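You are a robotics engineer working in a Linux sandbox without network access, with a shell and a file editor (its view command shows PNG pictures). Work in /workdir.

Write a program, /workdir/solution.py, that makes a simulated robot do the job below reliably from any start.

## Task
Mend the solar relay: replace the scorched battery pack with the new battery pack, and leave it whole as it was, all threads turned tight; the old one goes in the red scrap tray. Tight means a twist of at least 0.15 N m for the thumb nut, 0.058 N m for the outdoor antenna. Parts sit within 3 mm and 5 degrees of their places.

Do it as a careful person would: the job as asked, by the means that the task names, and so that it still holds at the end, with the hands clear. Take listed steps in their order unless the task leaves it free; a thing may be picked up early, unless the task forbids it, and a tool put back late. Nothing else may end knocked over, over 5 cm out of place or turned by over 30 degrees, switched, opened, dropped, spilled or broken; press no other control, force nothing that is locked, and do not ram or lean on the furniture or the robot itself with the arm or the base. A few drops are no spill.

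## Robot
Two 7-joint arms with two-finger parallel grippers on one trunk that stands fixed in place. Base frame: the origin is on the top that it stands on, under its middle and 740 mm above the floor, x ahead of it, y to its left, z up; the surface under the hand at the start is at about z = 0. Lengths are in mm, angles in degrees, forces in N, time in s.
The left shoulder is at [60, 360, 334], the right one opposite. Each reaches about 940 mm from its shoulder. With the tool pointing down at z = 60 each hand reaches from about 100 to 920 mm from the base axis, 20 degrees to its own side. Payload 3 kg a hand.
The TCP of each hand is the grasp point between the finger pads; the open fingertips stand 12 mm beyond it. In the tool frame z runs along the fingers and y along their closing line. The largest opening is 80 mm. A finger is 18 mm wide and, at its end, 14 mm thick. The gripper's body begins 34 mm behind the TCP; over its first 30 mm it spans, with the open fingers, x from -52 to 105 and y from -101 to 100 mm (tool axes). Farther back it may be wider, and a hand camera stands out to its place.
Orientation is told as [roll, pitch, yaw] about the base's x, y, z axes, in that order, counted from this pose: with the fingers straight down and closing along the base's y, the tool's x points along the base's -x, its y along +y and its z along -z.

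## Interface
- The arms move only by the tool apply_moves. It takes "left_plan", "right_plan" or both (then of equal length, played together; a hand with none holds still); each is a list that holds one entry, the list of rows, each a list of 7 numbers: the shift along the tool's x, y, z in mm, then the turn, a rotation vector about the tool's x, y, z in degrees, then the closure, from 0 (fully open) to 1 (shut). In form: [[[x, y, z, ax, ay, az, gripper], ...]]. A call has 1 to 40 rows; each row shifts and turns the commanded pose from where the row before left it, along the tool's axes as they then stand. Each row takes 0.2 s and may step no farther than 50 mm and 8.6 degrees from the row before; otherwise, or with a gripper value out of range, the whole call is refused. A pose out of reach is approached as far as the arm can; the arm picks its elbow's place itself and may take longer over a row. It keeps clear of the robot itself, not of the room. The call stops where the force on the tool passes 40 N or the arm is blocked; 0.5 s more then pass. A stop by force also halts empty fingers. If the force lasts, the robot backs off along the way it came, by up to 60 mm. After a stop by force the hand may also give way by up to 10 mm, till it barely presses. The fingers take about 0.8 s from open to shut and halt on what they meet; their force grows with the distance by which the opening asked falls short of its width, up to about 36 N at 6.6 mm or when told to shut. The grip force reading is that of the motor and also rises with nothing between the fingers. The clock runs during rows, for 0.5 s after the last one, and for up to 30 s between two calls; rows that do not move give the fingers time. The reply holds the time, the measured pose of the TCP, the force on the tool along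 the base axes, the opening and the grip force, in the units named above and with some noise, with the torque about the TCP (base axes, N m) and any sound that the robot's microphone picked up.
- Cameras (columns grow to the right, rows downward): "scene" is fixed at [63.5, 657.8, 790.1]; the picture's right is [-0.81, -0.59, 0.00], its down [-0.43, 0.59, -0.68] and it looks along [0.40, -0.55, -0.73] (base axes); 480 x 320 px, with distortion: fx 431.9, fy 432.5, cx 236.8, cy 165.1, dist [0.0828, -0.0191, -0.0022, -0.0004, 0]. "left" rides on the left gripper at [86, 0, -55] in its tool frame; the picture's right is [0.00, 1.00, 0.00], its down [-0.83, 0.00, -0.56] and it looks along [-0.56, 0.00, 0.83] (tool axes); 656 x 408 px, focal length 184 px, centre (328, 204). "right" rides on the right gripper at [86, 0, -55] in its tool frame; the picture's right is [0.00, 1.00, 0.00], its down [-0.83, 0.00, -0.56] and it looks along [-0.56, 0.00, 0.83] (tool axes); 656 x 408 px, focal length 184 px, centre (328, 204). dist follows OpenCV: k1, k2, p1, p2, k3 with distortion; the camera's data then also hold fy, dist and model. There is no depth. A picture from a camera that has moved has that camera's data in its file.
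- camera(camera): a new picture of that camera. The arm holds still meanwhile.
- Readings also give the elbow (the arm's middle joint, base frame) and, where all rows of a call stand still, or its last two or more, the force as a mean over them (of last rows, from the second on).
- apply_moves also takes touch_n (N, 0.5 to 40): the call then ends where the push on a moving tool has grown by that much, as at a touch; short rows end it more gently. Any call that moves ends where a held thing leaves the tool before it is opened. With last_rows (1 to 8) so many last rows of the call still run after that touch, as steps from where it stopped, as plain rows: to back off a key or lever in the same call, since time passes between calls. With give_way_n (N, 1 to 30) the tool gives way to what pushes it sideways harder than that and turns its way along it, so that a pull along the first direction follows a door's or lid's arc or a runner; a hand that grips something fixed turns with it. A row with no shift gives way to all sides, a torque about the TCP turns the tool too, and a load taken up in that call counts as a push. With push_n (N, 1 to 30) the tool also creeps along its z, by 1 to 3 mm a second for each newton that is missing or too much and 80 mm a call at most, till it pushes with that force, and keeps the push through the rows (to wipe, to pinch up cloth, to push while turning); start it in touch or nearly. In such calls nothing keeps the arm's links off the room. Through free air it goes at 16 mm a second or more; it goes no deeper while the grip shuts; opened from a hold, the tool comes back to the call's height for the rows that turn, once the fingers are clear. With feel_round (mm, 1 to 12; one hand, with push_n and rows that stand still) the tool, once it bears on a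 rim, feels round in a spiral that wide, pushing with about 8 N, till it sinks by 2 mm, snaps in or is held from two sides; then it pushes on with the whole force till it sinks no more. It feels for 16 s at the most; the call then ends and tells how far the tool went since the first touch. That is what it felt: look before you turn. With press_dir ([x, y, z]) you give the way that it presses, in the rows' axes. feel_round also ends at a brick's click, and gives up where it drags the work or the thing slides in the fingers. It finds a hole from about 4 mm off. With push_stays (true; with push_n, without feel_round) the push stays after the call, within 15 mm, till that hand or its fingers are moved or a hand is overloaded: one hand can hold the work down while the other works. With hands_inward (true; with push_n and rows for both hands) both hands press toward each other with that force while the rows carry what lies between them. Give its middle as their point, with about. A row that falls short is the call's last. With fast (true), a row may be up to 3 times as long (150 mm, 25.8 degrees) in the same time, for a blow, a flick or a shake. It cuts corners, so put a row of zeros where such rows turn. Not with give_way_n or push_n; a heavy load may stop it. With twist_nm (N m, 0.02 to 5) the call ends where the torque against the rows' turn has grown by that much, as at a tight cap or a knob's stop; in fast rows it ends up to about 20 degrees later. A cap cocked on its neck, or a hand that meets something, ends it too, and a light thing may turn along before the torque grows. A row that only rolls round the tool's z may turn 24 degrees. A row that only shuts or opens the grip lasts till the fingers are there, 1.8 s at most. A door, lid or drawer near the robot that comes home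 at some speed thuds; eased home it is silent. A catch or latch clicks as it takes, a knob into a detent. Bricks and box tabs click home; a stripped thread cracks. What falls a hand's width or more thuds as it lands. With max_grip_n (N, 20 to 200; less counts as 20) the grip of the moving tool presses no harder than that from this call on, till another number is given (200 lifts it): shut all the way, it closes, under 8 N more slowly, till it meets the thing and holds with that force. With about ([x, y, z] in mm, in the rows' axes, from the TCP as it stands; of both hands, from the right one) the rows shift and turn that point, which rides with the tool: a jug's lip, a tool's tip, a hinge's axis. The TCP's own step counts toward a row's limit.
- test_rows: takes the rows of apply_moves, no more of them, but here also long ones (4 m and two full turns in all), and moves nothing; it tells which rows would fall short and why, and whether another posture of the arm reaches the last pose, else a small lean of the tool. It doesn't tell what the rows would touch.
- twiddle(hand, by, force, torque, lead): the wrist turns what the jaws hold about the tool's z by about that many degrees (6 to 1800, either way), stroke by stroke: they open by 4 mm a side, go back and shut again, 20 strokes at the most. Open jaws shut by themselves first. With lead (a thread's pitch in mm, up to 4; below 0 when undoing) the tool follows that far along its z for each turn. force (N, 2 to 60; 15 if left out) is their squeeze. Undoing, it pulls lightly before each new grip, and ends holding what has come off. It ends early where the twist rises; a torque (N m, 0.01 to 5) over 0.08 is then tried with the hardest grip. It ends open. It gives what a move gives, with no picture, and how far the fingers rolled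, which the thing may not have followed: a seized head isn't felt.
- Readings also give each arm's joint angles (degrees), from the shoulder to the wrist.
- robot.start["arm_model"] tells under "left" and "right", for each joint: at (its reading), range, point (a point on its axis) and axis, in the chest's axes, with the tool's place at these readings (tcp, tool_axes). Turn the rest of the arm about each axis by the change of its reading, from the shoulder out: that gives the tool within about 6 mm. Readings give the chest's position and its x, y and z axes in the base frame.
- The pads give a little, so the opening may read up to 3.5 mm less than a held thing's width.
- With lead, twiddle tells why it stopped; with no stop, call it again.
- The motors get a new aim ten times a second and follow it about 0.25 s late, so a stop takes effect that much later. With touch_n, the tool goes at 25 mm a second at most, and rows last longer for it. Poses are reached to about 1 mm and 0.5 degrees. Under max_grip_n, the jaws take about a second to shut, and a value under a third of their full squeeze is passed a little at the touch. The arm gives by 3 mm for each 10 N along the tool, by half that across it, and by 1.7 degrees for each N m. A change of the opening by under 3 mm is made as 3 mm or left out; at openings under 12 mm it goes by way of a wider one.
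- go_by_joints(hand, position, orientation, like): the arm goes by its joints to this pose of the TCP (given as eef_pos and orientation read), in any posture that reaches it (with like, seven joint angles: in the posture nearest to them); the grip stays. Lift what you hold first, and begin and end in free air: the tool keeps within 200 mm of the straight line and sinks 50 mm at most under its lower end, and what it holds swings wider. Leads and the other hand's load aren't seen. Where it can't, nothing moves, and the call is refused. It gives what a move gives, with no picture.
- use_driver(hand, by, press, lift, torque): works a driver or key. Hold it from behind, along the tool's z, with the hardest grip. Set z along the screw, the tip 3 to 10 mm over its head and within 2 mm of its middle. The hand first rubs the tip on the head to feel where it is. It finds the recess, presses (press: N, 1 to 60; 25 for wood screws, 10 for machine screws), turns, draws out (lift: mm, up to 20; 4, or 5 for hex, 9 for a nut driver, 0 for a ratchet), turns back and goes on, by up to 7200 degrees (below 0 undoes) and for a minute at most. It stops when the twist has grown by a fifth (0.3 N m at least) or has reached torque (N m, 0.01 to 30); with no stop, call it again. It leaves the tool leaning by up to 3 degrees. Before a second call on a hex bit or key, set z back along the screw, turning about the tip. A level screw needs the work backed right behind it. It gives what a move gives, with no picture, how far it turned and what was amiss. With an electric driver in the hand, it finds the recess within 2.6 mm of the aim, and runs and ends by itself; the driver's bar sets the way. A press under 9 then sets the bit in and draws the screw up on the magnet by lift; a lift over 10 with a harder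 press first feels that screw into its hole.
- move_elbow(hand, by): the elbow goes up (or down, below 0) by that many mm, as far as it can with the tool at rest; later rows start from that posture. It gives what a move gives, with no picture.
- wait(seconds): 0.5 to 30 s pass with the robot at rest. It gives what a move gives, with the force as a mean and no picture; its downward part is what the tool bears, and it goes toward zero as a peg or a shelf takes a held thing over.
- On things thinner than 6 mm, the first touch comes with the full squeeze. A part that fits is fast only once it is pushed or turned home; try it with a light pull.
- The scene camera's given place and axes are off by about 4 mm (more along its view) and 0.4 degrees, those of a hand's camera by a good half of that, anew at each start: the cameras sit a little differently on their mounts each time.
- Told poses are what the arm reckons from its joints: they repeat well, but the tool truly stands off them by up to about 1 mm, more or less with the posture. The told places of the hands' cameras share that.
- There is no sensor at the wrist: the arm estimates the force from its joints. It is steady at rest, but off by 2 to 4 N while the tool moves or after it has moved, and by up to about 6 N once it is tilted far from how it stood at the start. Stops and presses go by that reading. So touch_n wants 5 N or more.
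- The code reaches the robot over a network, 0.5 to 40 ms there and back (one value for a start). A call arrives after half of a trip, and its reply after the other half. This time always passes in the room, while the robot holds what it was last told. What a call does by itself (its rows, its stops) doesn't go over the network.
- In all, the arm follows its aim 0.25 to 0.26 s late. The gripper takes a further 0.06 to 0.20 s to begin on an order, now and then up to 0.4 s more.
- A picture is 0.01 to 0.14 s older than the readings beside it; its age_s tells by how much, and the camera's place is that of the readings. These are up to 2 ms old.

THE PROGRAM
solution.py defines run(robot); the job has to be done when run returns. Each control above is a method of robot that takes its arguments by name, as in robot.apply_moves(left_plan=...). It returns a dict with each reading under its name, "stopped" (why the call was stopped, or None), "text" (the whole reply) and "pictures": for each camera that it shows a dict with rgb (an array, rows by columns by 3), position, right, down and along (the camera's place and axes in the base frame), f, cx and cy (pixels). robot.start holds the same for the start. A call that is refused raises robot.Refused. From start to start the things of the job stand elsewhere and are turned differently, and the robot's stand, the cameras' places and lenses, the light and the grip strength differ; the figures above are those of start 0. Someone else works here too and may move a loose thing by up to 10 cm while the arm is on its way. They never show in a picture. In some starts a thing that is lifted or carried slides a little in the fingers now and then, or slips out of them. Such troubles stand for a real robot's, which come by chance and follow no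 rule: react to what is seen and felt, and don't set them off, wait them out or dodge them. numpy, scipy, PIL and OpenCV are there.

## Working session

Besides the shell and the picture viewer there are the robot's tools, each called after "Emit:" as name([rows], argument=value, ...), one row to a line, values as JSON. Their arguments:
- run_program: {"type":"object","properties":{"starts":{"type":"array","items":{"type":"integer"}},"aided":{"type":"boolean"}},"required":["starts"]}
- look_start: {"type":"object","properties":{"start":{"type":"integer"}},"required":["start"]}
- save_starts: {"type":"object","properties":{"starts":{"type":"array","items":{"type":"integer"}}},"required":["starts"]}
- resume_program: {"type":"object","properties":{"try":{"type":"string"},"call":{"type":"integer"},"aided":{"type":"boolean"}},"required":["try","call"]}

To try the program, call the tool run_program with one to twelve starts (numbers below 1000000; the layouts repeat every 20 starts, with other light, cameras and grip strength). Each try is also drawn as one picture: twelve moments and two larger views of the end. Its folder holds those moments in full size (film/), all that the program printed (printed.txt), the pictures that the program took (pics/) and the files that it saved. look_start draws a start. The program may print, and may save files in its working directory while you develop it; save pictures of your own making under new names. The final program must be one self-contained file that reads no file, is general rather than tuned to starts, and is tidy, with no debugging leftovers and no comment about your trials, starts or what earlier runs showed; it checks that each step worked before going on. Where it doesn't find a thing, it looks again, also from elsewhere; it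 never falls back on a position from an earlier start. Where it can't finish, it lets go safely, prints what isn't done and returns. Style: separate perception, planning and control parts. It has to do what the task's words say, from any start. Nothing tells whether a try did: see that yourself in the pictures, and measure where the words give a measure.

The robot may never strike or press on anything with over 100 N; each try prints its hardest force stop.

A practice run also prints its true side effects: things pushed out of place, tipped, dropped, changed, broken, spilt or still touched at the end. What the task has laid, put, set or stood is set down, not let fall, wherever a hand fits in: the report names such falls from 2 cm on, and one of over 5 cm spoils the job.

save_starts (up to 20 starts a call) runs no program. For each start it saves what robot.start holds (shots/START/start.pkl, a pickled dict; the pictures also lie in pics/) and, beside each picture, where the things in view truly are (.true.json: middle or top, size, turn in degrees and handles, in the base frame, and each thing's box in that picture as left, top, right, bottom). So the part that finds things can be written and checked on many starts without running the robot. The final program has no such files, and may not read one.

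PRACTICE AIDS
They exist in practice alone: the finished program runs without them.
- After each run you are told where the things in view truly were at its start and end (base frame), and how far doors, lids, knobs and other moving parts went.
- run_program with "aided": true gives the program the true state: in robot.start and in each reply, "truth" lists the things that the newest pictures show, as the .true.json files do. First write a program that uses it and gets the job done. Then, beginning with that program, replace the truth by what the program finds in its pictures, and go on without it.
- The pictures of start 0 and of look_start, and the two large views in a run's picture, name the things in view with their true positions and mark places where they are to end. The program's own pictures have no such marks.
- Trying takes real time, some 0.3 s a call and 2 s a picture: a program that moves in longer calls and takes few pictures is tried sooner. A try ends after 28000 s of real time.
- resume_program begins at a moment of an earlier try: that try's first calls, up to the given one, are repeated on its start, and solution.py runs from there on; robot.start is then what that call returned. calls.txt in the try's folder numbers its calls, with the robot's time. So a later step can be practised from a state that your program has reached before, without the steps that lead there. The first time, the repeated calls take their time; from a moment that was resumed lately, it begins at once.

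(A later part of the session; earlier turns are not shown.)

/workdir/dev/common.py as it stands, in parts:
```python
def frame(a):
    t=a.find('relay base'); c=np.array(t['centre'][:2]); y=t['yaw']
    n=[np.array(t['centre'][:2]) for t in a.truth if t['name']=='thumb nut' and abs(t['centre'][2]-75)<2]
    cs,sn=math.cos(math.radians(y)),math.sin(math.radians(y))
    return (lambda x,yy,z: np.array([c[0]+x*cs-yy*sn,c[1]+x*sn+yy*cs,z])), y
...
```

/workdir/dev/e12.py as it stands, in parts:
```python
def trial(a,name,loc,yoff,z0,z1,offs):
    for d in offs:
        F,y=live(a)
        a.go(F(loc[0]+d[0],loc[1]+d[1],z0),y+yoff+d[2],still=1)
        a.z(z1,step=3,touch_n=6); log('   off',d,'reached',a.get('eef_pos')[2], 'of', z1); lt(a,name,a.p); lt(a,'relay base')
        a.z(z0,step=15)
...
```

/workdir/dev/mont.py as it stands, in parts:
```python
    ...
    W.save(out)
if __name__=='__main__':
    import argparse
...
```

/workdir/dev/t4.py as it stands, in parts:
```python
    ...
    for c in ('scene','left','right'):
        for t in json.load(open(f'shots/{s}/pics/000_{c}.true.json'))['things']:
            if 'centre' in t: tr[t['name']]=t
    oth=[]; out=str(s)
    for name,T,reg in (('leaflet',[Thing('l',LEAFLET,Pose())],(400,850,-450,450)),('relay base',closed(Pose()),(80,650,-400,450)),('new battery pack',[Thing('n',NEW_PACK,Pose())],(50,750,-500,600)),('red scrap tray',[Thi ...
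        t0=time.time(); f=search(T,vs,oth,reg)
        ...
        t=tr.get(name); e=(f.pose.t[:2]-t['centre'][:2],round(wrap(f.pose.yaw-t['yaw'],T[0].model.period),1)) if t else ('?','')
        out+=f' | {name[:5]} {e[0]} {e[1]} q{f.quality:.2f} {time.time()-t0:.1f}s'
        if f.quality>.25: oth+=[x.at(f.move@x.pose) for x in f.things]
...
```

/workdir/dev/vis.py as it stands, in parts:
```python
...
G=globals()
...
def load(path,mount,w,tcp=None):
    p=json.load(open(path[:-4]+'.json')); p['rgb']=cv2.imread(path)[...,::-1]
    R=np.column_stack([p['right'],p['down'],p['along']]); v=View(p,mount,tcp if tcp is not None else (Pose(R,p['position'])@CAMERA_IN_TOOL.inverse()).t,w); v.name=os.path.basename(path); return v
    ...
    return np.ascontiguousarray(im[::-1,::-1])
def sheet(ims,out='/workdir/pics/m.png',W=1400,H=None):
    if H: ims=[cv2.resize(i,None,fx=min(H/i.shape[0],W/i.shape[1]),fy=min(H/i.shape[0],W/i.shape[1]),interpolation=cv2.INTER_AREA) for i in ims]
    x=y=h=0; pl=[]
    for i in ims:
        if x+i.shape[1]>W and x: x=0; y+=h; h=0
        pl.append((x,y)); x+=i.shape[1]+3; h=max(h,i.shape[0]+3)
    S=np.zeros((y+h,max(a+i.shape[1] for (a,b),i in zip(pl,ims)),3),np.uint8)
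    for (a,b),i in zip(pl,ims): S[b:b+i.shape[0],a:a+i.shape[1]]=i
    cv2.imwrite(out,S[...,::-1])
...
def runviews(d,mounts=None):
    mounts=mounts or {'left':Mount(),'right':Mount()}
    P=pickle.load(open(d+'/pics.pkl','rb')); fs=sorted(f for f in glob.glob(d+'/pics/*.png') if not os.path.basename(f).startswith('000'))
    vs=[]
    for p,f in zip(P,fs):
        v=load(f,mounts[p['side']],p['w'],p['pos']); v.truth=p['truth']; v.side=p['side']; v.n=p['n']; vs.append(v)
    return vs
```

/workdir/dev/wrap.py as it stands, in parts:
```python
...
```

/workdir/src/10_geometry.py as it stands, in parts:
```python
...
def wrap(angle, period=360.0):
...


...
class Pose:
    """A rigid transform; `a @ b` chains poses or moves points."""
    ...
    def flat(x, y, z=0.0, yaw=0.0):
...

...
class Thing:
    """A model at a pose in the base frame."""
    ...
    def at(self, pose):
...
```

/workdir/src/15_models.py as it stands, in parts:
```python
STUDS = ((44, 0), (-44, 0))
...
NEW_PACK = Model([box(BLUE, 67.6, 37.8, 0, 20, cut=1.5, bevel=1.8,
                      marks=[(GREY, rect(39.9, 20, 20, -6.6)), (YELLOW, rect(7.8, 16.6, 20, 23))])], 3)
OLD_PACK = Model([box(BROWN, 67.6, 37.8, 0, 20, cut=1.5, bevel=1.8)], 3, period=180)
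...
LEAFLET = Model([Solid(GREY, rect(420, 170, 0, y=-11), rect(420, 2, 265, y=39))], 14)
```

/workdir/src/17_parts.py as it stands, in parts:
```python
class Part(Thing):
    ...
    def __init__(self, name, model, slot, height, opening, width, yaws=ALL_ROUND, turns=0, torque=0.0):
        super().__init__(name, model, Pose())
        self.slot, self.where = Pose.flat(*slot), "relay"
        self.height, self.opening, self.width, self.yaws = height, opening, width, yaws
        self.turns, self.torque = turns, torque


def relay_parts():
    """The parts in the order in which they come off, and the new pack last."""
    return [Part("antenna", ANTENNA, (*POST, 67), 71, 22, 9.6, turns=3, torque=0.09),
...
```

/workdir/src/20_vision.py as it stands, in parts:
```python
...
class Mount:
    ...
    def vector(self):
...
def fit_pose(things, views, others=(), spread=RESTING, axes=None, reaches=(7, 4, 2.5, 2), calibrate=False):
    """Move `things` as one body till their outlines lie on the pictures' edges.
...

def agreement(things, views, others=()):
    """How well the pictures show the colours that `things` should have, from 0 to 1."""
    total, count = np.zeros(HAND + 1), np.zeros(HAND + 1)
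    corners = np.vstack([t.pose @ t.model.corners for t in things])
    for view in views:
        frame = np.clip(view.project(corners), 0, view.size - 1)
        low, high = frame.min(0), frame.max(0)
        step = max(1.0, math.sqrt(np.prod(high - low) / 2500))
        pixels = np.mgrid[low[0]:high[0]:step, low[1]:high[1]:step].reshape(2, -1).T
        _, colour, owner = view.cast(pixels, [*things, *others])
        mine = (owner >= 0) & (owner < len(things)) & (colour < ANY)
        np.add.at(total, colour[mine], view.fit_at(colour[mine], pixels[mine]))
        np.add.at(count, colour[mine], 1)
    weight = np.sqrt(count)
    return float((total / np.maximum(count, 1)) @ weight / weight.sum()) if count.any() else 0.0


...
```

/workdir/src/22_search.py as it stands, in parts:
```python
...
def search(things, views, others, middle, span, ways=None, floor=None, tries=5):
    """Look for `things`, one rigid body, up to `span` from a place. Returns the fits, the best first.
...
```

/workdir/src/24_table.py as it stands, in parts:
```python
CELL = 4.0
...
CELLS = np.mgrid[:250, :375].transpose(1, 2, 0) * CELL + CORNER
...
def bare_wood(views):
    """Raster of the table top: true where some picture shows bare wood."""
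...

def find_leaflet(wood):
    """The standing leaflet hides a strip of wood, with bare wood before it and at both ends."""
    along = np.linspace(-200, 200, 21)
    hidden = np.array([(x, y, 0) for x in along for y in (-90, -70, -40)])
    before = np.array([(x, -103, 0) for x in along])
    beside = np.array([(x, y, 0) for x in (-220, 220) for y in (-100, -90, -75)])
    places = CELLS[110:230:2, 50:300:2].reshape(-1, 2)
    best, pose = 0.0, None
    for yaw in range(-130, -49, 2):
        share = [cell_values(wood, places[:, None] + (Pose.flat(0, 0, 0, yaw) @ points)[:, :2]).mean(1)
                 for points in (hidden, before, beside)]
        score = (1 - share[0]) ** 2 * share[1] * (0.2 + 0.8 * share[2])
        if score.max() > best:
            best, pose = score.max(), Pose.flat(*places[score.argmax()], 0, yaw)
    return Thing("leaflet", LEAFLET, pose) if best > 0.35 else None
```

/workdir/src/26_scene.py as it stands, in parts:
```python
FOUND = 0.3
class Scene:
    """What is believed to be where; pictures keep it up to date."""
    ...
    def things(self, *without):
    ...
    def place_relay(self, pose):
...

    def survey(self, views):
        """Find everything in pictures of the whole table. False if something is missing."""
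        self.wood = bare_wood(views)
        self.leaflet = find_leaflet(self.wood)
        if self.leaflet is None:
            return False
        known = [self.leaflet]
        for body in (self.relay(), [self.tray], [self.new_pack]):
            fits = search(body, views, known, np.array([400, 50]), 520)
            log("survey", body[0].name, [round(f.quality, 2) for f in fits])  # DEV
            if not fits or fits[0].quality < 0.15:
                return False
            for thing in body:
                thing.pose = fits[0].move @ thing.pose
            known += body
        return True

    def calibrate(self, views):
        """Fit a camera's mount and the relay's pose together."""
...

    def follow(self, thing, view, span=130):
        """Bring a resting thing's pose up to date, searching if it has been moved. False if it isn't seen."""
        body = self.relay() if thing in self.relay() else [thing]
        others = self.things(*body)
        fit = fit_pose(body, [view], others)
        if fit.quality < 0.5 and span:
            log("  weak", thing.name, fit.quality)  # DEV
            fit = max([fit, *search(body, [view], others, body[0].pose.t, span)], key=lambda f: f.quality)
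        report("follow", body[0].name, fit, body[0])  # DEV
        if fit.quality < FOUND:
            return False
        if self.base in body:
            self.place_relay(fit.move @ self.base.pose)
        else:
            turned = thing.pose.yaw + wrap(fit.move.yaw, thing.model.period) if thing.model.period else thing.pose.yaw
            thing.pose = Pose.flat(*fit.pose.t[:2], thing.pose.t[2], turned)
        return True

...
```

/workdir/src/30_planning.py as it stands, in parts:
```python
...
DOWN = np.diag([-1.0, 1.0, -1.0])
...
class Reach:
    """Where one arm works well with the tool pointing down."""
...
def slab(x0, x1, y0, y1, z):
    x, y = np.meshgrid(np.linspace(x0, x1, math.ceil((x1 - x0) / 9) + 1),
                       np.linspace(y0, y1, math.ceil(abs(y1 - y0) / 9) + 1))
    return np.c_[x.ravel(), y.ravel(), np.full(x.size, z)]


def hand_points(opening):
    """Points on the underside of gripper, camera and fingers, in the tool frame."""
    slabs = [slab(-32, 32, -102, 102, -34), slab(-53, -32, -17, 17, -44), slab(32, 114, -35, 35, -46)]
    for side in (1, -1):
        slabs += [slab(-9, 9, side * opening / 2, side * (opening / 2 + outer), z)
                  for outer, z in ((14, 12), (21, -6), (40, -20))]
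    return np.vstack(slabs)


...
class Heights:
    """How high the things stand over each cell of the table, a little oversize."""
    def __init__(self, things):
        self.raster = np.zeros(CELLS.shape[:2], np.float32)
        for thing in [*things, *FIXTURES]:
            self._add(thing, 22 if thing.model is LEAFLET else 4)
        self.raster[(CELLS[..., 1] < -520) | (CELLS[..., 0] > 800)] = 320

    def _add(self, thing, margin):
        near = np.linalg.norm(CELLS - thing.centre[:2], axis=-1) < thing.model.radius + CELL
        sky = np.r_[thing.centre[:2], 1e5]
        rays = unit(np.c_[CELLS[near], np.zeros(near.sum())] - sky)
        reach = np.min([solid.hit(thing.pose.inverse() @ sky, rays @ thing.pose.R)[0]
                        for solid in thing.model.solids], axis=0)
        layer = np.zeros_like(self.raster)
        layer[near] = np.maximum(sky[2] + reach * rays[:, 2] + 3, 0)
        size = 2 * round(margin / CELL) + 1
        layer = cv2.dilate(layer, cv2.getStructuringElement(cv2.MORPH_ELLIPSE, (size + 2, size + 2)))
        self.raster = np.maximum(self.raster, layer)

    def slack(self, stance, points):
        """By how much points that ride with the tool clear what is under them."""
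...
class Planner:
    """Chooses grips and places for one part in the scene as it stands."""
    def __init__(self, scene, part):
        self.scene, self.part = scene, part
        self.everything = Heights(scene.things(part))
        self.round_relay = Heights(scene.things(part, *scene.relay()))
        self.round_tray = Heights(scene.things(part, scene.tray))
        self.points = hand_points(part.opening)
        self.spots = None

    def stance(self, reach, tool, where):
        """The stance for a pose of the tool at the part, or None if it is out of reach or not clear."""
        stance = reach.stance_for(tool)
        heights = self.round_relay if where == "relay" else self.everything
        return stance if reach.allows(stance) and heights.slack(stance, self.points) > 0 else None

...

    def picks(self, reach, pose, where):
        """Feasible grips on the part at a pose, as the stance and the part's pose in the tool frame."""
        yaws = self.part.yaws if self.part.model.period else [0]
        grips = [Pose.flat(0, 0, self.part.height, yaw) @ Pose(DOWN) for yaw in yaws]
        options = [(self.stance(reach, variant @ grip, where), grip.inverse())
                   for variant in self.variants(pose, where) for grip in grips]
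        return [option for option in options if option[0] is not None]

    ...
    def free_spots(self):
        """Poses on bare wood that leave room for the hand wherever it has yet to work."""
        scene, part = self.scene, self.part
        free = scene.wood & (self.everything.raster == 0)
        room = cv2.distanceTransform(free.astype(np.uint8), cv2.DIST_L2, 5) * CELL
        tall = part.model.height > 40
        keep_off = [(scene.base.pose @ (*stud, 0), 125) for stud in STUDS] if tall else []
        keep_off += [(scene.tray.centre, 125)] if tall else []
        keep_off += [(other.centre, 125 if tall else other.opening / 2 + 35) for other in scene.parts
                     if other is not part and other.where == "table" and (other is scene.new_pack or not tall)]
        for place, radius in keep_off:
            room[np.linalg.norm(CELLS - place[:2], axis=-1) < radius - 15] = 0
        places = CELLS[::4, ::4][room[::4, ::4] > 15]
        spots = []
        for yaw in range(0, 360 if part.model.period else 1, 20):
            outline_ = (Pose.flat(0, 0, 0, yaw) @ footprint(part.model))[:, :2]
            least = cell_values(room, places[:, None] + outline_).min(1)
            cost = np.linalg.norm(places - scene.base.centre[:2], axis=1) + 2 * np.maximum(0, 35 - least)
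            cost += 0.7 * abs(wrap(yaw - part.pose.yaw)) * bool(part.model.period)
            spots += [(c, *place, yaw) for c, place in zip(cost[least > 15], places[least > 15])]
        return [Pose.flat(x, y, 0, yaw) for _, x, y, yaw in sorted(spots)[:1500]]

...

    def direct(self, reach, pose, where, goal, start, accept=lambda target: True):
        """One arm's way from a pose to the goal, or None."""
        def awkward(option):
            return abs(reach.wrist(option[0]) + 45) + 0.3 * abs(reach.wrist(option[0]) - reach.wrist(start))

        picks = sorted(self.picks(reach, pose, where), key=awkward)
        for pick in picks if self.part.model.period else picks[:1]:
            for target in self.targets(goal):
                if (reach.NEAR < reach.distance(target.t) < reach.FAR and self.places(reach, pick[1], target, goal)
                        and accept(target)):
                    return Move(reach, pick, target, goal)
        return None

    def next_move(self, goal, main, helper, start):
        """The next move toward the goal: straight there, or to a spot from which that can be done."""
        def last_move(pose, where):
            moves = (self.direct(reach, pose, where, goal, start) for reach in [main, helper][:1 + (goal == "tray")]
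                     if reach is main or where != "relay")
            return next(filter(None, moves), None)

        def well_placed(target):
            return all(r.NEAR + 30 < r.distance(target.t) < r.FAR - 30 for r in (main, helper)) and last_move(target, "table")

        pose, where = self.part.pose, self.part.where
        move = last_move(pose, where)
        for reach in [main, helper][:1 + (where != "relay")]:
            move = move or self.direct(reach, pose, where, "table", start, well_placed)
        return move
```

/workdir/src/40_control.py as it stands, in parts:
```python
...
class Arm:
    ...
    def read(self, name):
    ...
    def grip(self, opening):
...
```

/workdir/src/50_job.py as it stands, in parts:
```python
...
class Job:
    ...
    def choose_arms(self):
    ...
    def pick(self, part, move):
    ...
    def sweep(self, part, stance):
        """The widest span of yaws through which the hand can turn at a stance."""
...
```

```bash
        if part is scene.new_pack:
            arm.feel_down([(arm.stance[2] - 8, 1)], 16)
        if part.turns:
            self.screw_on(part)
        self.let_go(part, scene.base.pose @ part.slot, "relay")
        arm.rise(max(STUD_TOP, part.pose.t[2] + part.model.height) + 25, 12)
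        view = self.look()
        if not (scene.follow(scene.base, view) and scene.is_seated(part, view)):
            log("NOT SEATED", part.name)  # DEV

    def screw_on(self, part):
        """Run the part down its thread by long strokes, and tighten it by feel."""
        arm, scene = self.arm, self.scene
        axis = (scene.base.pose @ part.slot).t
        arm.turn_about(axis, 80)
        self.let_go(part, scene.base.pose @ part.slot.shifted(z=part.turns * PITCH), None)
        scene.follow(scene.base, self.look(), 0)
        axis = (scene.base.pose @ part.slot).t
        arm.move(upright(*axis[:2], axis[2] + part.turns * PITCH + part.height, arm.stance[3]), 3)
        sweep = self.sweep(part, arm.stance)
        arm.wind(360 * (part.turns - 0.7) - 80, sweep, part.opening, twist_nm=0.22)
        arm.grip(part.opening)
        scene.follow(scene.base, self.look(), 0)
        axis = (scene.base.pose @ part.slot).t
        arm.roll(arm.stance[3] - np.mean(sweep))
        arm.move(upright(*axis[:2], axis[2] + PITCH + part.height, arm.stance[3]), 3)
        if not any(arm.twiddle(900, part.torque) for _ in range(2)):
            raise Trouble(f"the {part.name} does not get tight")
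        arm.grip(0)
        arm.roll(8, step=2)

    # ----- the repair -----

    def bring(self, part, goal):
        """Get a part to the relay, the tray or a free spot on the table."""
        log("=====", part.name, goal)  # DEV
        for _ in range(8):
            if part.where == goal:
                return
            move = Planner(self.scene, part).next_move(goal, self.main.reach, self.helper.reach, self.arm.stance)
            if move is None:
                raise Trouble(f"there is no way to move the {part.name}")
            self.use(self.main if move.reach is self.main.reach else self.helper)
            try:
                self.pick(part, move)
                if move.goal == "relay":
                    self.fit(part)
                else:
                    self.lay(part, move)
            except Retry:
                log("RETRY", part.name)  # DEV
                if self.load:
                    raise Trouble("no place for what is held")
            except Lost:
                log("LOST", part.name)  # DEV
                part.pose = self.arm.measured @ self.held
                part.pose = Pose.flat(*part.pose.t[:2], 0, part.pose.yaw)
                self.load, part.where = None, "table"
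                self.arm.grip(part.opening)
                self.arm.rise(200)
                self.find(part)
        if part.where != goal:
            raise Trouble(f"the {part.name} could not be moved")

    def mend(self):
        scene = self.scene
        self.survey()
        self.choose_arms()
        self.use(self.main)
        in_the_way = scene.parts[:-2]
        for part in in_the_way:
            self.bring(part, "table")
        self.bring(scene.old_pack, "tray")
        for part in [scene.new_pack, *reversed(in_the_way)]:
            self.bring(part, "relay")
        self.arm.rise(300, 40)
        self.look()


def run(robot):
    job = Job(robot)
    try:
        job.mend()
        print("The relay is mended.")
    except Trouble as trouble:
        print(f"Not done: {trouble}.")
        log("TROUBLE", str(trouble))  # DEV
EOF
cat > dev/wrap.py <<'EOF'


# ---- development only ----
import pickle as _pk, time as _tm
_LOG = open('log.txt', 'w')
def log(*a):
    print(*[np.round(x, 1).tolist() if isinstance(x, np.ndarray) else round(float(x), 2) if isinstance(x, (float, np.floating)) else x for x in a], file=_LOG); _LOG.flush()
_NAMES = {'relay': 'relay base', 'cover': 'solar cover', 'tray': 'red scrap tray', 'new pack': 'new batt', 'old pack': 'scorched', 'board': 'board', 'sleeve': 'sleeve', 'clamp': 'clamp', 'thumb nut': 'thumb nut', 'antenna': 'antenna'}
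_HALF = {'relay': 38, 'cover': 37.5, 'tray': 12, 'new pack': 10, 'old pack': 10, 'board': 6, 'sleeve': 7, 'clamp': 7.5, 'thumb nut': 8, 'antenna': 48}
def report(tag, name, fit, thing):
    c = fit.pose @ (0, 0, _HALF[name]); out = []
    ts = [t for t in PROXY.truth or [] if _NAMES[name] in t['name'] and 'centre' in t]
    if ts:
        t = min(ts, key=lambda t: np.linalg.norm(c - t['centre']))
        out = ['ERR', c - t['centre'], round(wrap(fit.pose.yaw - t['yaw'], thing.model.period), 1) if thing.model.period else '-', 'tilt', t['tilt']]
    log('  ', tag, name, 'q', fit.quality, 'e', fit.edges, 'n', fit.count, 'moved', fit.pose.t - thing.pose.t, round(fit.move.yaw, 1), 'tilt', round(fit.pose.tilt, 1), *out)
def snapshot(job, view):
    s = job.scene
    PROXY.pics[-1].update(mount=(view.mount.error.R, view.mount.error.t), base=(s.base.pose.R, s.base.pose.t), tray=(s.tray.pose.R, s.tray.pose.t), leaflet=s.leaflet and (s.leaflet.pose.R, s.leaflet.pose.t), parts=[(p.where, p.pose.R, p.pose.t) for p in s.parts])
    _pk.dump(PROXY.pics, open('pics.pkl', 'wb'))
class _Proxy:
    def __init__(s, r):
        s.r = r; s.start = r.start; s.Refused = r.Refused; s.n = 0; s.last = r.start; s.truth = r.start.get('truth', []); s.pics = []
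    def __getattr__(s, name):
        f = getattr(s.r, name)
        def call(**k):
            rep = f(**k); s.n += 1
            if 'truth' in rep: s.truth = rep['truth']
            if name == 'camera':
                h = k['camera']; p = rep['pictures'][h]
                s.pics.append(dict(n=s.n, side=h, position=list(p['position']), truth=rep.get('truth'), pos=s.last.get(h+'_eef_pos'), ori=s.last.get(h+'_orientation'), w=s.last.get(h+'_grip_width')))
                log(f'#{s.n} pic {len(s.pics) - 1}')
            elif name != 'test_rows':
                s.last = rep
                h = k.get('hand') or ('left' if 'left_plan' in k else 'right' if 'right_plan' in k else getattr(s, 'h', 'right')); s.h = h
                ex = [x[:200].replace("the force on the tool changed by as much as was asked; the commanded pose now lies on the row's line, as far along as the tool got", 'TOUCH') for x in rep['text'].split('\n') if not x.startswith(('clock', 'left_', 'right_', 'chest', 'left joints', 'right joints'))]
                log(f'#{s.n}', name[:2], h[0], rep['clock'], *rep[h+'_eef_pos'], '|', *rep[h+'_orientation'], 'F', *rep.get(h+'_mean force', rep[h+'_contact_force']), 'T', rep[h+'_wrist_torque'][2], 'w', rep[h+'_grip_width'], 'J', round(rep[h+'_joint angles'][6]), *[f'{a[:5]}={b}' for a, b in k.items() if 'plan' not in a and a != 'hand'], *ex)
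            return rep
        return call
_run = run
def run(robot):
    global PROXY
    PROXY = _Proxy(robot)
    try:
        _run(PROXY)
    except Exception:
        import traceback; log(traceback.format_exc()); raise
EOF
cat > build.sh <<'EOF'
#!/bin/sh
# ./build.sh dev | final
cd /workdir
if [ "$1" = final ]; then cat src/*.py | grep -v '# DEV$' > solution.py; else cat src/*.py dev/wrap.py > solution.py; fi
python3 -m py_compile solution.py && wc -l solution.py
EOF
chmod +x build.sh; ./build.sh dev; python3 -m pyflakes solution.py 2>&1 | head
python3 - <<'EOF'
import pickle,glob
for f in glob.glob('/workdir/runs/014_start*/*.pkl')[:1]: print(f)
import subprocess
print(subprocess.run("grep -h -o -E \"[a-z ]*(board|sleeve|clamp|scorched)[a-z ]*\" /workdir/runs/013_start0/*.txt | sort | uniq -c | head",shell=True,capture_output=True,text=True).stdout)
EOF
```

```text
1502 solution.py
python3.13: No module named pyflakes
      8  scorched battery pack 
```

```bash
cd /workdir && cat > dev/plan.py <<'EOF'
import json,glob,time,sys
for f in sorted(glob.glob('src/*.py')): exec(open(f).read())
def log(*a): pass
np.set_printoptions(precision=0,suppress=True)
EXTRA={(2,'red scrap tray'):(330,-200,-90),(18,'red scrap tray'):(330,-200,-90),(19,'new battery pack'):(147,80,-10)}
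def layout(s):
    tr={}
    for c in ('scene','left','right'):
        for t in json.load(open(f'shots/{s}/pics/000_{c}.true.json'))['things']:
            if 'centre' in t: tr[t['name']]=(*t['centre'][:2],t['yaw'])
    P=lambda n:(lambda v:Pose.flat(v[0],v[1],0,v[2]))(tr.get(n) or EXTRA[s,n])
    sc=Scene(); sc.leaflet=Thing('leaflet',LEAFLET,P('leaflet')); sc.tray.pose=P('red scrap tray'); sc.new_pack.pose=P('new battery pack'); sc.place_relay(P('relay base'))
    sc.wood=(Heights(sc.things()).raster==0)&(CELLS[...,1]>-430)&(CELLS[...,0]>0)
    return sc
class A:
    def __init__(s,side): s.reach=Reach(side); s.side=side; s.stance=s.reach.rest
if __name__=='__main__':
  ims=[]
  for s in range(20):
    sc=layout(s); j=Job.__new__(Job); j.scene=sc; j.arms=[A('left'),A('right')]; j.choose_arms(); j.arm=j.main
    out=f'{s} {j.main.side}'; t0=time.time()
    seq=[(p,'table') for p in sc.parts[:-2]]+[(sc.old_pack,'tray')]+[(p,'relay') for p in [sc.new_pack]+sc.parts[:-2][::-1]]
    for p,g in seq:
        for k in range(3):
            if p.where==g: break
            m=Planner(sc,p).next_move(g,j.main.reach,j.helper.reach,j.main.stance)
            if m is None: out+=f' NONE({p.name},{g})'; break
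            if p.turns and p.where=='relay': sw=j.sweep(p,m.pick[0]); out+=f' sw{sw[1]-sw[0]:.0f}'
            if m.goal!=g or m.reach is not j.main.reach: out+=f" [{p.name}>{m.goal} {'main' if m.reach is j.main.reach else 'helper'}]"
            elif g=='table': out+=f' {np.linalg.norm(m.target.t-sc.base.pose.t):.0f}'
            p.pose,p.where=m.target,m.goal
        if p is sc.old_pack:
            h=Heights(sc.things()).raster; im=cv2.applyColorMap(np.uint8(np.clip(np.sqrt(h)*16,0,255)),cv2.COLORMAP_JET)[20:215,50:310][::-1,::-1]; ims.append(cv2.putText(im.copy(),str(s),(5,190),0,.6,(255,255,255),2))
    print(out,f'{time.time()-t0:.1f}s',flush=True)
  cv2.imwrite('pics/m.png',np.vstack([np.hstack(ims[i:i+5]) for i in range(0,20,5)]))
EOF
python3 dev/plan.py
```

```text
0 right sw284 118 sw284 139 sw284 143 203 113 159 143 211 3.6s
1 right sw284 116 sw284 116 sw284 121 245 173 135 147 170 3.6s
2 right sw284 118 sw284 128 sw284 157 265 191 116 107 193 3.5s
3 right sw274 127 sw284 119 sw284 148 257 178 84 98 146 3.5s
4 right sw284 119 sw108 112 sw284 140 197 192 109 93 194 NONE(old pack,tray) 5.3s
5 right sw284 115 sw284 145 sw284 149 179 196 129 144 190 [new pack>table helper] 3.7s
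6 right sw284 120 sw284 148 sw284 157 222 185 108 100 184 NONE(new pack,relay) 3.3s
7 left sw284 114 sw284 121 sw284 140 243 191 89 134 208 3.0s
8 right sw284 118 sw284 131 sw284 156 217 218 119 142 227 [new pack>table main] 3.3s
9 left sw284 119 sw284 112 sw284 139 259 163 109 117 193 [new pack>table helper] 3.4s
10 left sw284 148 sw284 128 sw284 153 208 245 98 110 258 3.0s
11 right sw284 113 sw284 113 sw284 134 214 163 92 126 173 3.0s
12 right sw284 121 sw284 140 sw284 157 196 190 95 102 183 3.1s
13 right sw284 123 sw284 129 sw284 139 214 137 135 144 183 3.1s
14 left sw284 127 sw284 113 sw284 129 210 163 95 129 194 3.2s
15 right sw284 115 sw284 133 sw284 151 228 187 86 139 192 NONE(new pack,relay) 3.1s
16 left sw284 115 sw284 137 sw284 148 227 195 107 112 NONE(clamp,table) NONE(old pack,tray) NONE(new pack,relay) 3.6s
17 right sw284 112 sw284 128 sw284 141 209 140 112 80 NONE(clamp,table) NONE(old pack,tray) NONE(new pack,relay) 3.3s
18 right sw284 113 sw284 131 sw284 148 238 192 114 126 NONE(clamp,table) NONE(old pack,tray) NONE(new pack,relay) 3.0s
19 right sw284 132 sw284 150 sw284 153 259 192 103 107 228 NONE(old pack,tray) 3.5s
```

View /workdir/pics/m.png

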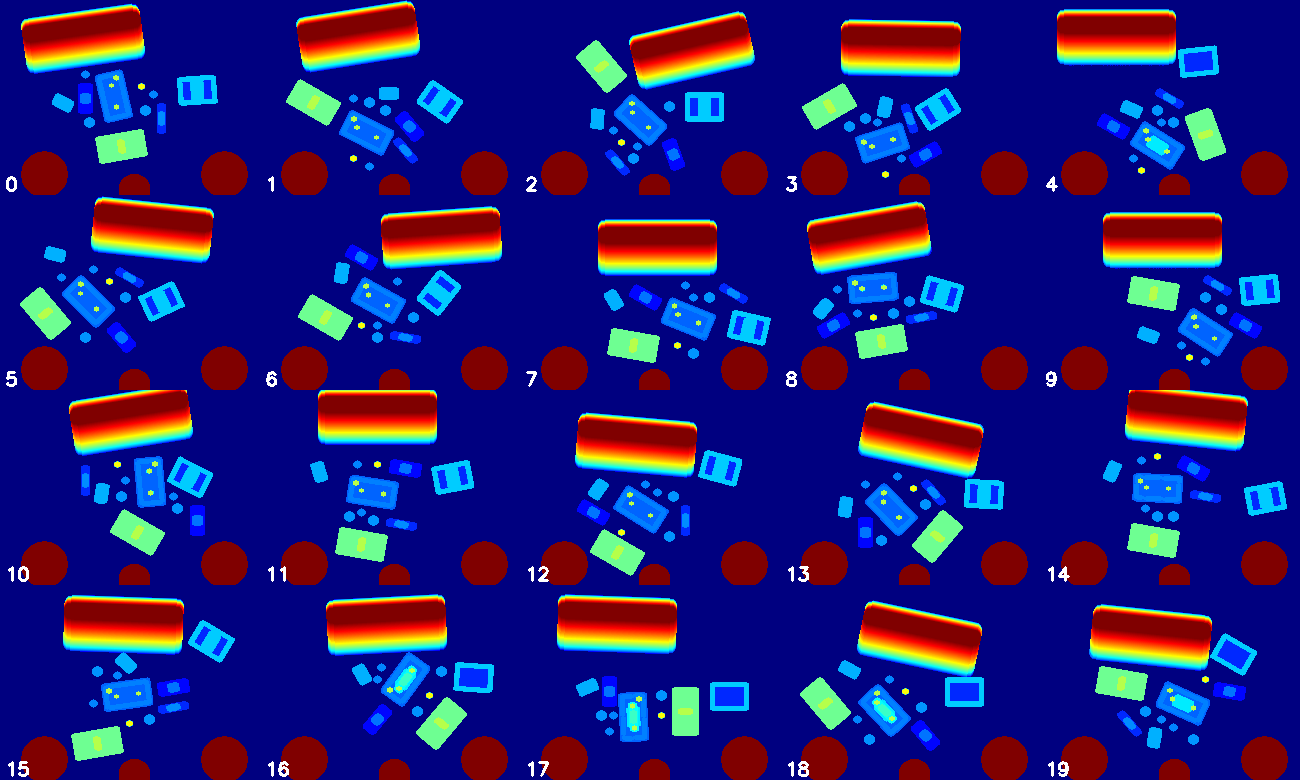

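```bash
cd /workdir && python3 - <<'EOF'
import re
def sub(f,a,b,n=1):
    s=open(f).read(); assert a in s,(f,a); open(f,'w').write(s.replace(a,b) if n==0 else s.replace(a,b,n))
sub('src/24_table.py','def find_leaflet(wood):','def find_leaflet(wood, views):')
sub('src/24_table.py','''    return Thing("leaflet", LEAFLET, pose) if best > 0.35 else None
''','''    if best < 0.35:
        return None
    return fit_pose([Thing("leaflet", LEAFLET, pose)], views, reaches=(12, 8, 5, 3)).things[0]
''')
sub('src/26_scene.py','find_leaflet(self.wood)','find_leaflet(self.wood, views)')
sub('src/30_planning.py','self._add(thing, 22 if thing.model is LEAFLET else 4)','self._add(thing)')
sub('src/30_planning.py','def _add(self, thing, margin):','def _add(self, thing):')
sub('src/30_planning.py','''        size = 2 * round(margin / CELL) + 1
        layer = cv2.dilate(layer, cv2.getStructuringElement(cv2.MORPH_ELLIPSE, (size + 2, size + 2)))
''','''        layer = cv2.dilate(layer, np.ones((3, 3), np.uint8), iterations=1 + (thing.model is LEAFLET))
''')
sub('src/30_planning.py','slabs = [slab(-32, 32, -102, 102, -34), slab(-53, -32, -17, 17, -44), slab(32, 114, -35, 35, -46)]','''slabs = [slab(-26, 26, -101, 101, -34), slab(-33, 33, -101, 101, -48),
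             slab(-53, -26, -17, 17, -44), slab(26, 114, -35, 35, -46)]''')
sub('src/30_planning.py','''    x, y = np.meshgrid(np.linspace(x0, x1, math.ceil((x1 - x0) / 9) + 1),
                       np.linspace(y0, y1, math.ceil(abs(y1 - y0) / 9) + 1))''','''    x, y = np.meshgrid(*[np.linspace(a, b, math.ceil(abs(b - a) / 9) + 1) for a, b in ((x0, x1), (y0, y1))])''')
sub('src/30_planning.py','''[(scene.base.pose @ (*stud, 0), 125) for stud in STUDS] if tall''','''[(scene.base.pose @ (*stud, 0), 140) for stud in STUDS] if tall''')
sub('src/30_planning.py','(scene.tray.centre, 125)','(scene.tray.centre, 135)')
sub('src/30_planning.py','(other.centre, 125 if tall else other.opening / 2 + 35)','(other.centre, 140 if tall else other.opening / 2 + 40)')
sub('src/30_planning.py','2 * np.maximum(0, 35 - least)','3 * np.maximum(0, 42 - least)')
sub('src/30_planning.py','''        self.round_tray = Heights(scene.things(part, scene.tray))
        self.points = hand_points(part.opening)
''','''        self.points = {where: hand_points(part.opening_at(where)) for where in ("relay", "table", "tray")}
''')
sub('src/30_planning.py','heights.slack(stance, self.points) > 0','heights.slack(stance, self.points[where]) > 0')
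sub('src/17_parts.py','''        self.turns, self.torque = turns, torque
''','''        self.turns, self.torque = turns, torque

    def opening_at(self, where):
        return self.width + 8 if where == "tray" else self.opening
''')
sub('src/50_job.py','''        self.arm.grip(part.opening)

    def lay''','''        self.arm.grip(part.opening_at(where))

    def lay''')
sub('src/30_planning.py','''    def picks(self, reach, pose, where):
        """Feasible grips on the part at a pose, as the stance and the part's pose in the tool frame."""
        yaws = self.part.yaws if self.part.model.period else [0]
        grips = [Pose.flat(0, 0, self.part.height, yaw) @ Pose(DOWN) for yaw in yaws]
''','''    def picks(self, reach, pose, where, shift=0):
        """Feasible grips on the part at a pose, as the stance and the part's pose in the tool frame."""
        yaws = self.part.yaws if self.part.model.period else [0]
        grips = [Pose.flat(shift, 0, self.part.height, yaw) @ Pose(DOWN) for yaw in yaws]
''')
sub('src/30_planning.py','def direct(self, reach, pose, where, goal, start, accept=lambda target: True):','def direct(self, reach, pose, where, goal, start, accept=lambda target: True, shift=0):')
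sub('src/30_planning.py','self.picks(reach, pose, where), key','self.picks(reach, pose, where, shift), key')
sub('src/30_planning.py','''        for reach in [main, helper][:1 + (where != "relay")]:
            move = move or self.direct(reach, pose, where, "table", start, well_placed)
''','''        for shift in (0, 20, -20) if self.part.model in (OLD_PACK, NEW_PACK) and where != "relay" else (0,):
            for reach in [main, helper][:1 + (where != "relay")]:
                move = move or self.direct(reach, pose, where, "table", start, well_placed, shift)
''')
EOF
python3 dev/plan.py; cat > dev/t6.py <<'EOF'
exec(open('dev/vis.py').read())
for s in (1,3,5,7,8,9,10,12,16,19):
    V=runviews(f'runs/021_start{s}'); vs=V[:4]
    tr={t['name']:t for v in V for t in v.truth if 'centre' in t}
    t0=time.time(); wood=bare_wood(vs); L=find_leaflet(wood,vs); t=tr['leaflet']
    print(f"{s} leaf {L.pose.t[:2]-t['centre'][:2]} {wrap(L.pose.yaw-t['yaw']):.1f} {time.time()-t0:.1f}s")
EOF
python3 dev/t6.py
```

```text
0 right sw284 133 sw284 139 sw284 140 232 208 105 97 191 2.3s
1 right sw284 138 sw284 130 sw284 137 259 173 119 99 208 2.3s
2 right sw284 132 sw284 130 sw284 141 269 215 122 147 180 2.2s
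3 right sw274 143 sw284 119 sw284 156 219 183 136 82 186 2.1s
4 right sw284 132 sw108 112 sw284 140 201 201 131 145 206 2.1s
5 right sw284 134 sw284 115 sw284 144 212 172 133 155 185 [new pack>table helper] 2.3s
6 right sw284 134 sw284 133 sw284 141 227 170 88 151 203 [new pack>table main] 2.4s
7 left sw284 129 sw284 114 sw284 130 257 148 119 149 210 2.3s
8 right sw284 134 sw284 141 sw284 152 232 207 142 148 249 [new pack>table main] 2.4s
9 left sw284 134 sw284 138 sw284 133 256 179 106 124 190 [new pack>table main] 2.3s
10 left sw284 169 sw284 116 sw284 128 230 189 110 154 247 2.0s
11 right sw284 129 sw284 113 sw284 123 217 163 119 132 199 2.0s
12 right sw284 133 sw284 119 sw284 159 211 141 106 162 216 2.1s
13 right sw284 135 sw284 129 sw284 139 293 160 135 150 204 2.1s
14 left sw284 143 sw284 113 sw284 138 210 172 117 129 194 2.2s
15 right sw284 131 sw284 139 sw284 145 263 177 153 153 200 [new pack>table main] 2.5s
16 left sw284 136 sw284 145 sw284 148 238 195 107 158 179 2.3s
17 right sw284 128 sw284 112 sw284 141 209 129 121 126 182 [old pack>table main] [old pack>tray helper] 2.4s
18 right sw284 136 sw284 113 sw284 148 272 192 114 135 183 2.2s
19 right sw284 160 sw284 146 sw284 156 264 149 112 112 239 2.3s
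1 leaf [ 2.7 -4.3] -0.5 0.7s
3 leaf [0.7 0.9] -0.0 0.6s
5 leaf [ 1.4 -0.3] 0.7 0.6s
7 leaf [ 0.  -0.9] -0.0 0.6s
8 leaf [ 4.1 -3.1] 0.1 0.6s
9 leaf [ 0.6 -1.4] -0.7 0.6s
10 leaf [6.3 3.7] -0.9 0.6s
12 leaf [-0.5  0.6] -0.2 0.7s
16 leaf [0.6 3.1] -0.0 0.7s
19 leaf [ 0.8 -0.3] 0.1 0.6s
```

```bash
cd /workdir && ./build.sh dev
```

```text
1506 solution.py
```

Emit:
run_program(starts=[1,7,15], aided=true)

```text
start 1: the program ran to its end; ended at 23 s after 12 calls; force stops 0; side effects: none; picture: runs/023_start1/film.png
truly, at the start (base frame, mm): relay base middle [227.0, 111.0, 38.0], turned -117.0 degrees; solar cover middle [227.0, 111.0, 47.0], turned -117.0 degrees; new battery pack middle [385.0, 22.0, 10.0], turned -90.0 degrees; thumb nut middle [247.0, 150.0, 75.0], turned -117.0 degrees; thumb nut middle [207.0, 71.0, 75.0], turned -117.0 degrees; outdoor antenna middle [282.0, 161.0, 115.0], turned -117.0 degrees; red scrap tray top [351.0, -181.0, 4.0], turned -125.0 degrees; leaflet middle [623.0, 146.0, 133.0], turned -81.0 degrees; red scrap tray middle [351.0, -181.0, 12.0], turned -125.0 degrees
truly, at the end (base frame, mm): relay base middle [227.0, 111.0, 38.0], turned -117.0 degrees; solar cover middle [227.0, 111.0, 47.0], turned -117.0 degrees; new battery pack middle [385.0, 22.0, 10.0], turned -90.0 degrees; thumb nut middle [247.0, 150.0, 75.0], turned -117.0 degrees; thumb nut middle [207.0, 71.0, 75.0], turned -117.0 degrees; outdoor antenna middle [282.0, 161.0, 115.0], turned -117.0 degrees; red scrap tray top [351.0, -181.0, 4.0], turned -125.0 degrees
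Not done: the right arm cannot get where it should.

start 7: the program ran to its end; ended at 26 s after 12 calls; force stops 0; side effects: none; picture: runs/023_start7/film.png
truly, at the start (base frame, mm): relay base middle [262.0, -135.0, 38.0], turned -112.0 degrees; solar cover middle [262.0, -135.0, 47.0], turned -112.0 degrees; new battery pack middle [338.0, 163.0, 10.0], turned 31.0 degrees; thumb nut middle [279.0, -94.0, 75.0], turned -112.0 degrees; thumb nut middle [246.0, -176.0, 75.0], turned -112.0 degrees; outdoor antenna middle [312.0, -80.0, 115.0], turned -112.0 degrees; red scrap tray top [227.0, -377.0, 4.0], turned -103.0 degrees; leaflet middle [559.0, -13.0, 133.0], turned -90.0 degrees; red scrap tray middle [227.0, -377.0, 12.0], turned -103.0 degrees
truly, at the end (base frame, mm): relay base middle [262.0, -135.0, 38.0], turned -112.0 degrees; solar cover middle [262.0, -135.0, 47.0], turned -112.0 degrees; new battery pack middle [338.0, 163.0, 10.0], turned 31.0 degrees; thumb nut middle [279.0, -94.0, 75.0], turned -112.0 degrees; thumb nut middle [246.0, -176.0, 75.0], turned -112.0 degrees; outdoor antenna middle [312.0, -80.0, 115.0], turned -112.0 degrees; red scrap tray top [227.0, -377.0, 4.0], turned -103.0 degrees
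Not done: the right arm cannot get where it should.

start 15: the program ran to its end; ended at 24 s after 12 calls; force stops 0; side effects: none; picture: runs/023_start15/film.png
truly, at the start (base frame, mm): relay base middle [319.0, 29.0, 38.0], turned -82.0 degrees; solar cover middle [319.0, 29.0, 47.0], turned -82.0 degrees; new battery pack middle [445.0, 34.0, 10.0], turned 46.0 degrees; thumb nut middle [312.0, 73.0, 75.0], turned -82.0 degrees; thumb nut middle [325.0, -14.0, 75.0], turned -82.0 degrees; outdoor antenna middle [334.0, 102.0, 115.0], turned -82.0 degrees; red scrap tray top [533.0, -307.0, 4.0], turned -121.0 degrees; leaflet middle [610.0, 44.0, 133.0], turned -92.0 degrees; red scrap tray middle [533.0, -307.0, 12.0], turned -121.0 degrees
truly, at the end (base frame, mm): relay base middle [319.0, 29.0, 38.0], turned -82.0 degrees; solar cover middle [319.0, 29.0, 47.0], turned -82.0 degrees; new battery pack middle [445.0, 34.0, 10.0], turned 46.0 degrees; thumb nut middle [312.0, 73.0, 75.0], turned -82.0 degrees; thumb nut middle [325.0, -14.0, 75.0], turned -82.0 degrees; outdoor antenna middle [334.0, 102.0, 115.0], turned -82.0 degrees; red scrap tray top [533.0, -307.0, 4.0], turned -121.0 degrees
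Not done: the right arm cannot get where it should.
```

```bash
cd /workdir && cat runs/023_start1/log.txt; tail -3 runs/023_start7/log.txt
```

```text
#1 ap l 0.9 514.9 430.5 360.2 | 0.0 0.0 -0.1 F -0.4 2.4 -0.2 T -0.09 w 80.1 J -9
#2 ap r 2.1 643.5 -147.6 360.0 | 0.0 0.0 0.0 F 0.0 1.4 1.6 T 0.04 w 80.1 J 21
#3 ap l 4.6 279.6 669.9 380.9 | -0.2 -0.2 50.0 F 1.0 0.6 -0.4 T -0.06 w 80.1 J 4
#4 ap r 6.7 399.7 -119.8 339.5 | 0.1 -0.2 -55.1 F -1.3 0.2 -0.6 T 0.12 w 80.1 J 85
#5 pic 0
#6 ap r 8.9 399.8 0.3 339.6 | -0.1 0.2 -0.1 F -1.8 -0.4 0.0 T 0.03 w 80.1 J 44
#7 pic 1
#8 ap r 11.7 400.2 150.2 339.9 | -0.2 0.1 80.1 F -1.4 0.4 0.5 T -0.04 w 80.1 J -20
#9 pic 2
#10 ap r 15.3 329.9 -0.2 339.5 | -0.1 0.1 -170.0 F -2.4 0.9 0.4 T 0.04 w 80.1 J -141
#11 pic 3
survey cover [np.float64(0.31), np.float64(0.18)]
survey tray [np.float64(0.47), np.float64(0.14), np.float64(0.13), np.float64(0.07)]
survey new pack [np.float64(0.25), np.float64(0.16), np.float64(0.05), np.float64(0.05), np.float64(0.04)]
#12 ap r 23.4 204.9 36.1 764.2 | 0.0 0.2 -137.4 F -1.4 0.1 0.0 T -0.1 w 80.1 J -149 right hand out of reach, approached as far as the arm can: row 13 (row 13: the arm is stretched; short by 40.0 mm and 8.0 degrees)
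TROUBLE the right arm cannot get where it should
survey new pack [np.float64(0.3), np.float64(0.19), np.float64(0.07), np.float64(0.04), np.float64(0.03)]
#12 ap r 25.8 185.7 39.0 766.3 | 0.0 0.3 -132.9 F 0.0 0.6 -0.5 T 0.0 w 80.1 J -147 right hand out of reach, approached as far as the arm can: row 13 (row 13: the arm is stretched; short by 33.0 mm and 2.0 degrees)
TROUBLE the right arm cannot get where it should
```

```bash
cd /workdir && cat > dev/ed.py <<'EOF'
def sub(f,a,b,n=1):
    f='/workdir/'+f; s=open(f).read(); assert a in s,(f,a); assert n==0 or s.count(a)==n,(f,a,s.count(a)); open(f,'w').write(s.replace(a,b))
def cut(f,a,b,new):
    f='/workdir/'+f; s=open(f).read(); i=s.index(a); j=s.index(b,i) if b else len(s); open(f,'w').write(s[:i]+new+s[j:])
EOF
python3 - <<'EOF'
exec(open('/workdir/dev/ed.py').read())
cut('src/26_scene.py','    def survey','    def follow(','''    def update(self, body, fit):
        """Take over the place and yaw that a fit gives a resting body."""
        thing, period = body[0], body[0].model.period
        if self.base in body:
            self.place_relay(fit.things[body.index(self.base)].pose)
        else:
            turned = wrap(fit.pose.yaw - thing.pose.yaw, period) if period else 0
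            thing.pose = Pose.flat(*fit.pose.t[:2], thing.pose.t[2], thing.pose.yaw + turned)

    def survey(self, views):
        """Find everything in pictures of the whole table. False if something is missing."""
        self.wood = bare_wood(views)
        self.leaflet = find_leaflet(self.wood, views)
        if self.leaflet is None:
            return False
        relay, mount, middle = self.relay(), views[0].mount, np.array([400, 50])
        trials = []
        for fit in search(relay, views, [self.leaflet], middle, 520):
            mount.error = Pose()
            trials.append((fit_mount(fit.things, views, [self.leaflet]), mount.error))
        fit, mount.error = max(trials, key=lambda trial: trial[0].quality, default=(None, Pose()))
        log("survey", [round(float(f.quality), 2) for f, _ in trials], mount.vector())  # DEV
        if fit is None or fit.quality < FOUND:
            return False
        self.update(relay, fit)
        self.leaflet = fit_pose([self.leaflet], views, relay).things[0]
        known = [self.leaflet, *relay]
        for thing in (self.tray, self.new_pack):
            fits = search([thing], views, known, middle, 520)
            log("survey", thing.name, [round(float(f.quality), 2) for f in fits])  # DEV
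            if not fits or fits[0].quality < FOUND:
                return False
            self.update([thing], fits[0])
            known.append(thing)
        return True

    def calibrate(self, views):
        """Fit a camera's mount and the relay's pose together."""
        relay = self.relay()
        fit = fit_mount(relay, views, self.things(*relay))
        log("calibrate", fit.quality, views[0].mount.vector())  # DEV
        views[0].mount.known = fit.quality > 0.55
        if views[0].mount.known:
            self.update(relay, fit)
        return views[0].mount.known

''')
cut('src/26_scene.py','''        if self.base in body:
            self.place_relay(fit.move''','        return True\n\n    def follow_held','        self.update(body, fit)\n')
sub('src/20_vision.py','''def agreement(''','''def fit_mount(things, views, others):
    return fit_pose(things, views, others, reaches=(9, 7, 5, 4, 3, 2, 2), calibrate=True)


def agreement(''')
sub('dev/vis.py',"for f in ('00_head','10_geometry','15_models','20_vision','22_search','24_table'): exec(open(f'/workdir/src/{f}.py').read(),G)","for f in sorted(glob.glob('/workdir/src/*.py')): exec(open(f).read(),G)\ndef log(*a): print(*a)\ndef report(tag,name,fit,thing): print(tag,name,f'q{fit.quality:.2f} e{fit.edges:.2f} a{fit.area:.2f} n{fit.count}',fit.pose.t-thing.pose.t,round(fit.pose.tilt,1))")
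EOF
cat > dev/t6.py <<'EOF'
exec(open('dev/vis.py').read())
for s in (1,3,5,7,8,9,10,12,16,19):
    V=runviews(f'runs/021_start{s}'); vs=V[:4]
    tr={t['name']:t for v in V for t in v.truth if 'centre' in t}
    t0=time.time(); sc=Scene(); ok=sc.survey(vs)
    print(s,ok,*[(x.pose.t[:2]-tr[n]['centre'][:2],round(wrap(x.pose.yaw-tr[n]['yaw'],x.model.period),1)) for x,n in ((sc.base,'relay base'),(sc.tray,'red scrap tray'),(sc.new_pack,'new battery pack'),(sc.leaflet,'leaflet'))],f"{time.time()-t0:.1f}s")
EOF
python3 dev/t6.py
```

```text
survey [0.83, 0.5] [ 1.8 -1.1 -7.2  0.1 -0.1 -0.1]
survey tray [0.59, 0.17, 0.14, 0.06]
survey new pack [0.79, 0.4, 0.17, 0.0]
1 True (array([-0. , -0.3]), 0.1) (array([-0.5, -0.1]), 0.6) (array([ 0.4, -0.1]), -0.3) (array([ 1.4, -0. ]), -0.3) 4.9s
survey [0.82, 0.49] [-0.1  2.6  2.   0.2  0.1 -0. ]
survey tray [0.73, 0.17, 0.09]
survey new pack [0.67, 0.44, 0.05, 0.01, 0.0]
3 True (array([ 0.1, -1.2]), -0.3) (array([0.8, 0.1]), 0.5) (array([-0.5, -0.7]), -0.2) (array([1.1, 0.7]), 0.1) 4.1s
survey [0.77, 0.45] [-0.1 -0.   4.8  0.1  0.1  0.1]
survey tray [0.61, 0.15, 0.15]
survey new pack [0.52, 0.44, 0.07, 0.0, 0.0]
5 True (array([0. , 0.4]), -0.3) (array([0.4, 0.3]), 0.2) (array([-0.3,  0.3]), 0.4) (array([0.4, 0.5]), 0.2) 4.7s
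survey [0.83, 0.5] [ 0.9 -0.8 -2.2 -0.1  0.   0.2]
survey tray [0.53, 0.53, 0.35, 0.32, 0.04]
survey new pack [0.59, 0.32, 0.09, 0.09, 0.0]
7 True (array([0.1, 0.7]), 0.0) (array([-1.2,  1.2]), -0.2) (array([ 0.8, -0.9]), -0.6) (array([ 0. , -0.6]), 0.3) 4.5s
survey [0.79, 0.54] [ 2.1 -1.5  1.1  0.1 -0.   0. ]
survey tray [0.63, 0.23, 0.17, 0.12]
survey new pack [0.61, 0.46, 0.3, 0.11, 0.08]
8 True (array([ 0.7, -1.3]), -0.5) (array([ 0.3, -1.3]), -0.2) (array([ 1.8, -1.7]), 0.1) (array([ 1.5, -1.6]), 0.1) 4.8s
survey [0.44, 0.82, 0.09, 0.02] [ 0.5 -1.2  1.4  0.2 -0.  -0.1]
survey tray [0.54, 0.12, 0.08, 0.06, 0.06]
survey new pack [0.66, 0.66, 0.36, 0.15, 0.07]
9 True (array([-0.4,  1. ]), -0.3) (array([-2.1, -0.2]), -0.1) (array([0.9, 0.1]), -0.3) (array([ 0.6, -1.2]), -0.4) 5.3s
survey [0.84, 0.56] [-0.3 -4.1  5.2  0.2  0.  -0.1]
survey tray [0.44, 0.15, 0.06]
survey new pack [0.64, 0.45, 0.33, 0.24, 0.06]
10 True (array([-0.1,  0.1]), -0.4) (array([-2.3, -1.9]), -0.0) (array([0.7, 1.2]), 0.0) (array([ 1.3, -0.8]), -0.7) 4.8s
survey [0.74, 0.52] [-0.   0.4 -0.5  0.1 -0.1 -0.1]
survey tray [0.41, 0.16, 0.15, 0.07]
survey new pack [0.51, 0.35, 0.19, 0.1, 0.07]
12 True (array([ 0.1, -0.1]), -0.3) (array([1.2, 0.6]), 0.5) (array([ 0.5, -1. ]), -0.4) (array([-0.4,  0.4]), -0.3) 4.5s
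survey [0.87, 0.54] [-1.6  0.1 -2.   0.  -0.1  0.3]
survey tray [0.56, 0.23, 0.11, 0.09]
survey new pack [0.65, 0.42, 0.08, 0.05, 0.04]
16 True (array([0.2, 0.3]), 0.5) (array([1.3, 0.7]), 0.2) (array([-0.5,  0.8]), -0.3) (array([0.7, 0.9]), 0.1) 4.9s
survey [0.82, 0.51] [-0.4 -1.4  3.8  0.1  0.1 -0.3]
survey tray [0.47, 0.11, 0.08, 0.06]
survey new pack [0.66, 0.47, 0.38, 0.1, 0.06]
19 True (array([0.5, 1. ]), 0.1) (array([-1.8,  1.6]), -0.7) (array([0.2, 0.6]), -0.5) (array([-0.1,  0.5]), 0.2) 4.6s
```

```bash
cd /workdir && python3 - <<'EOF'
exec(open('/workdir/dev/ed.py').read())
sub('src/26_scene.py','''        if fit.quality < 0.5 and span:
''','''        if thing is self.new_pack and len(body) == 1:
            other_way = fit_pose([thing.at(fit.pose @ Pose.flat(0, 0, 0, 180))], [view], others)
            log("  other way", other_way.quality)  # DEV
            fit = max(fit, other_way, key=lambda f: f.quality)
        if fit.quality < 0.5 and span:
''')
EOF
./build.sh dev
```

```text
1529 solution.py
```

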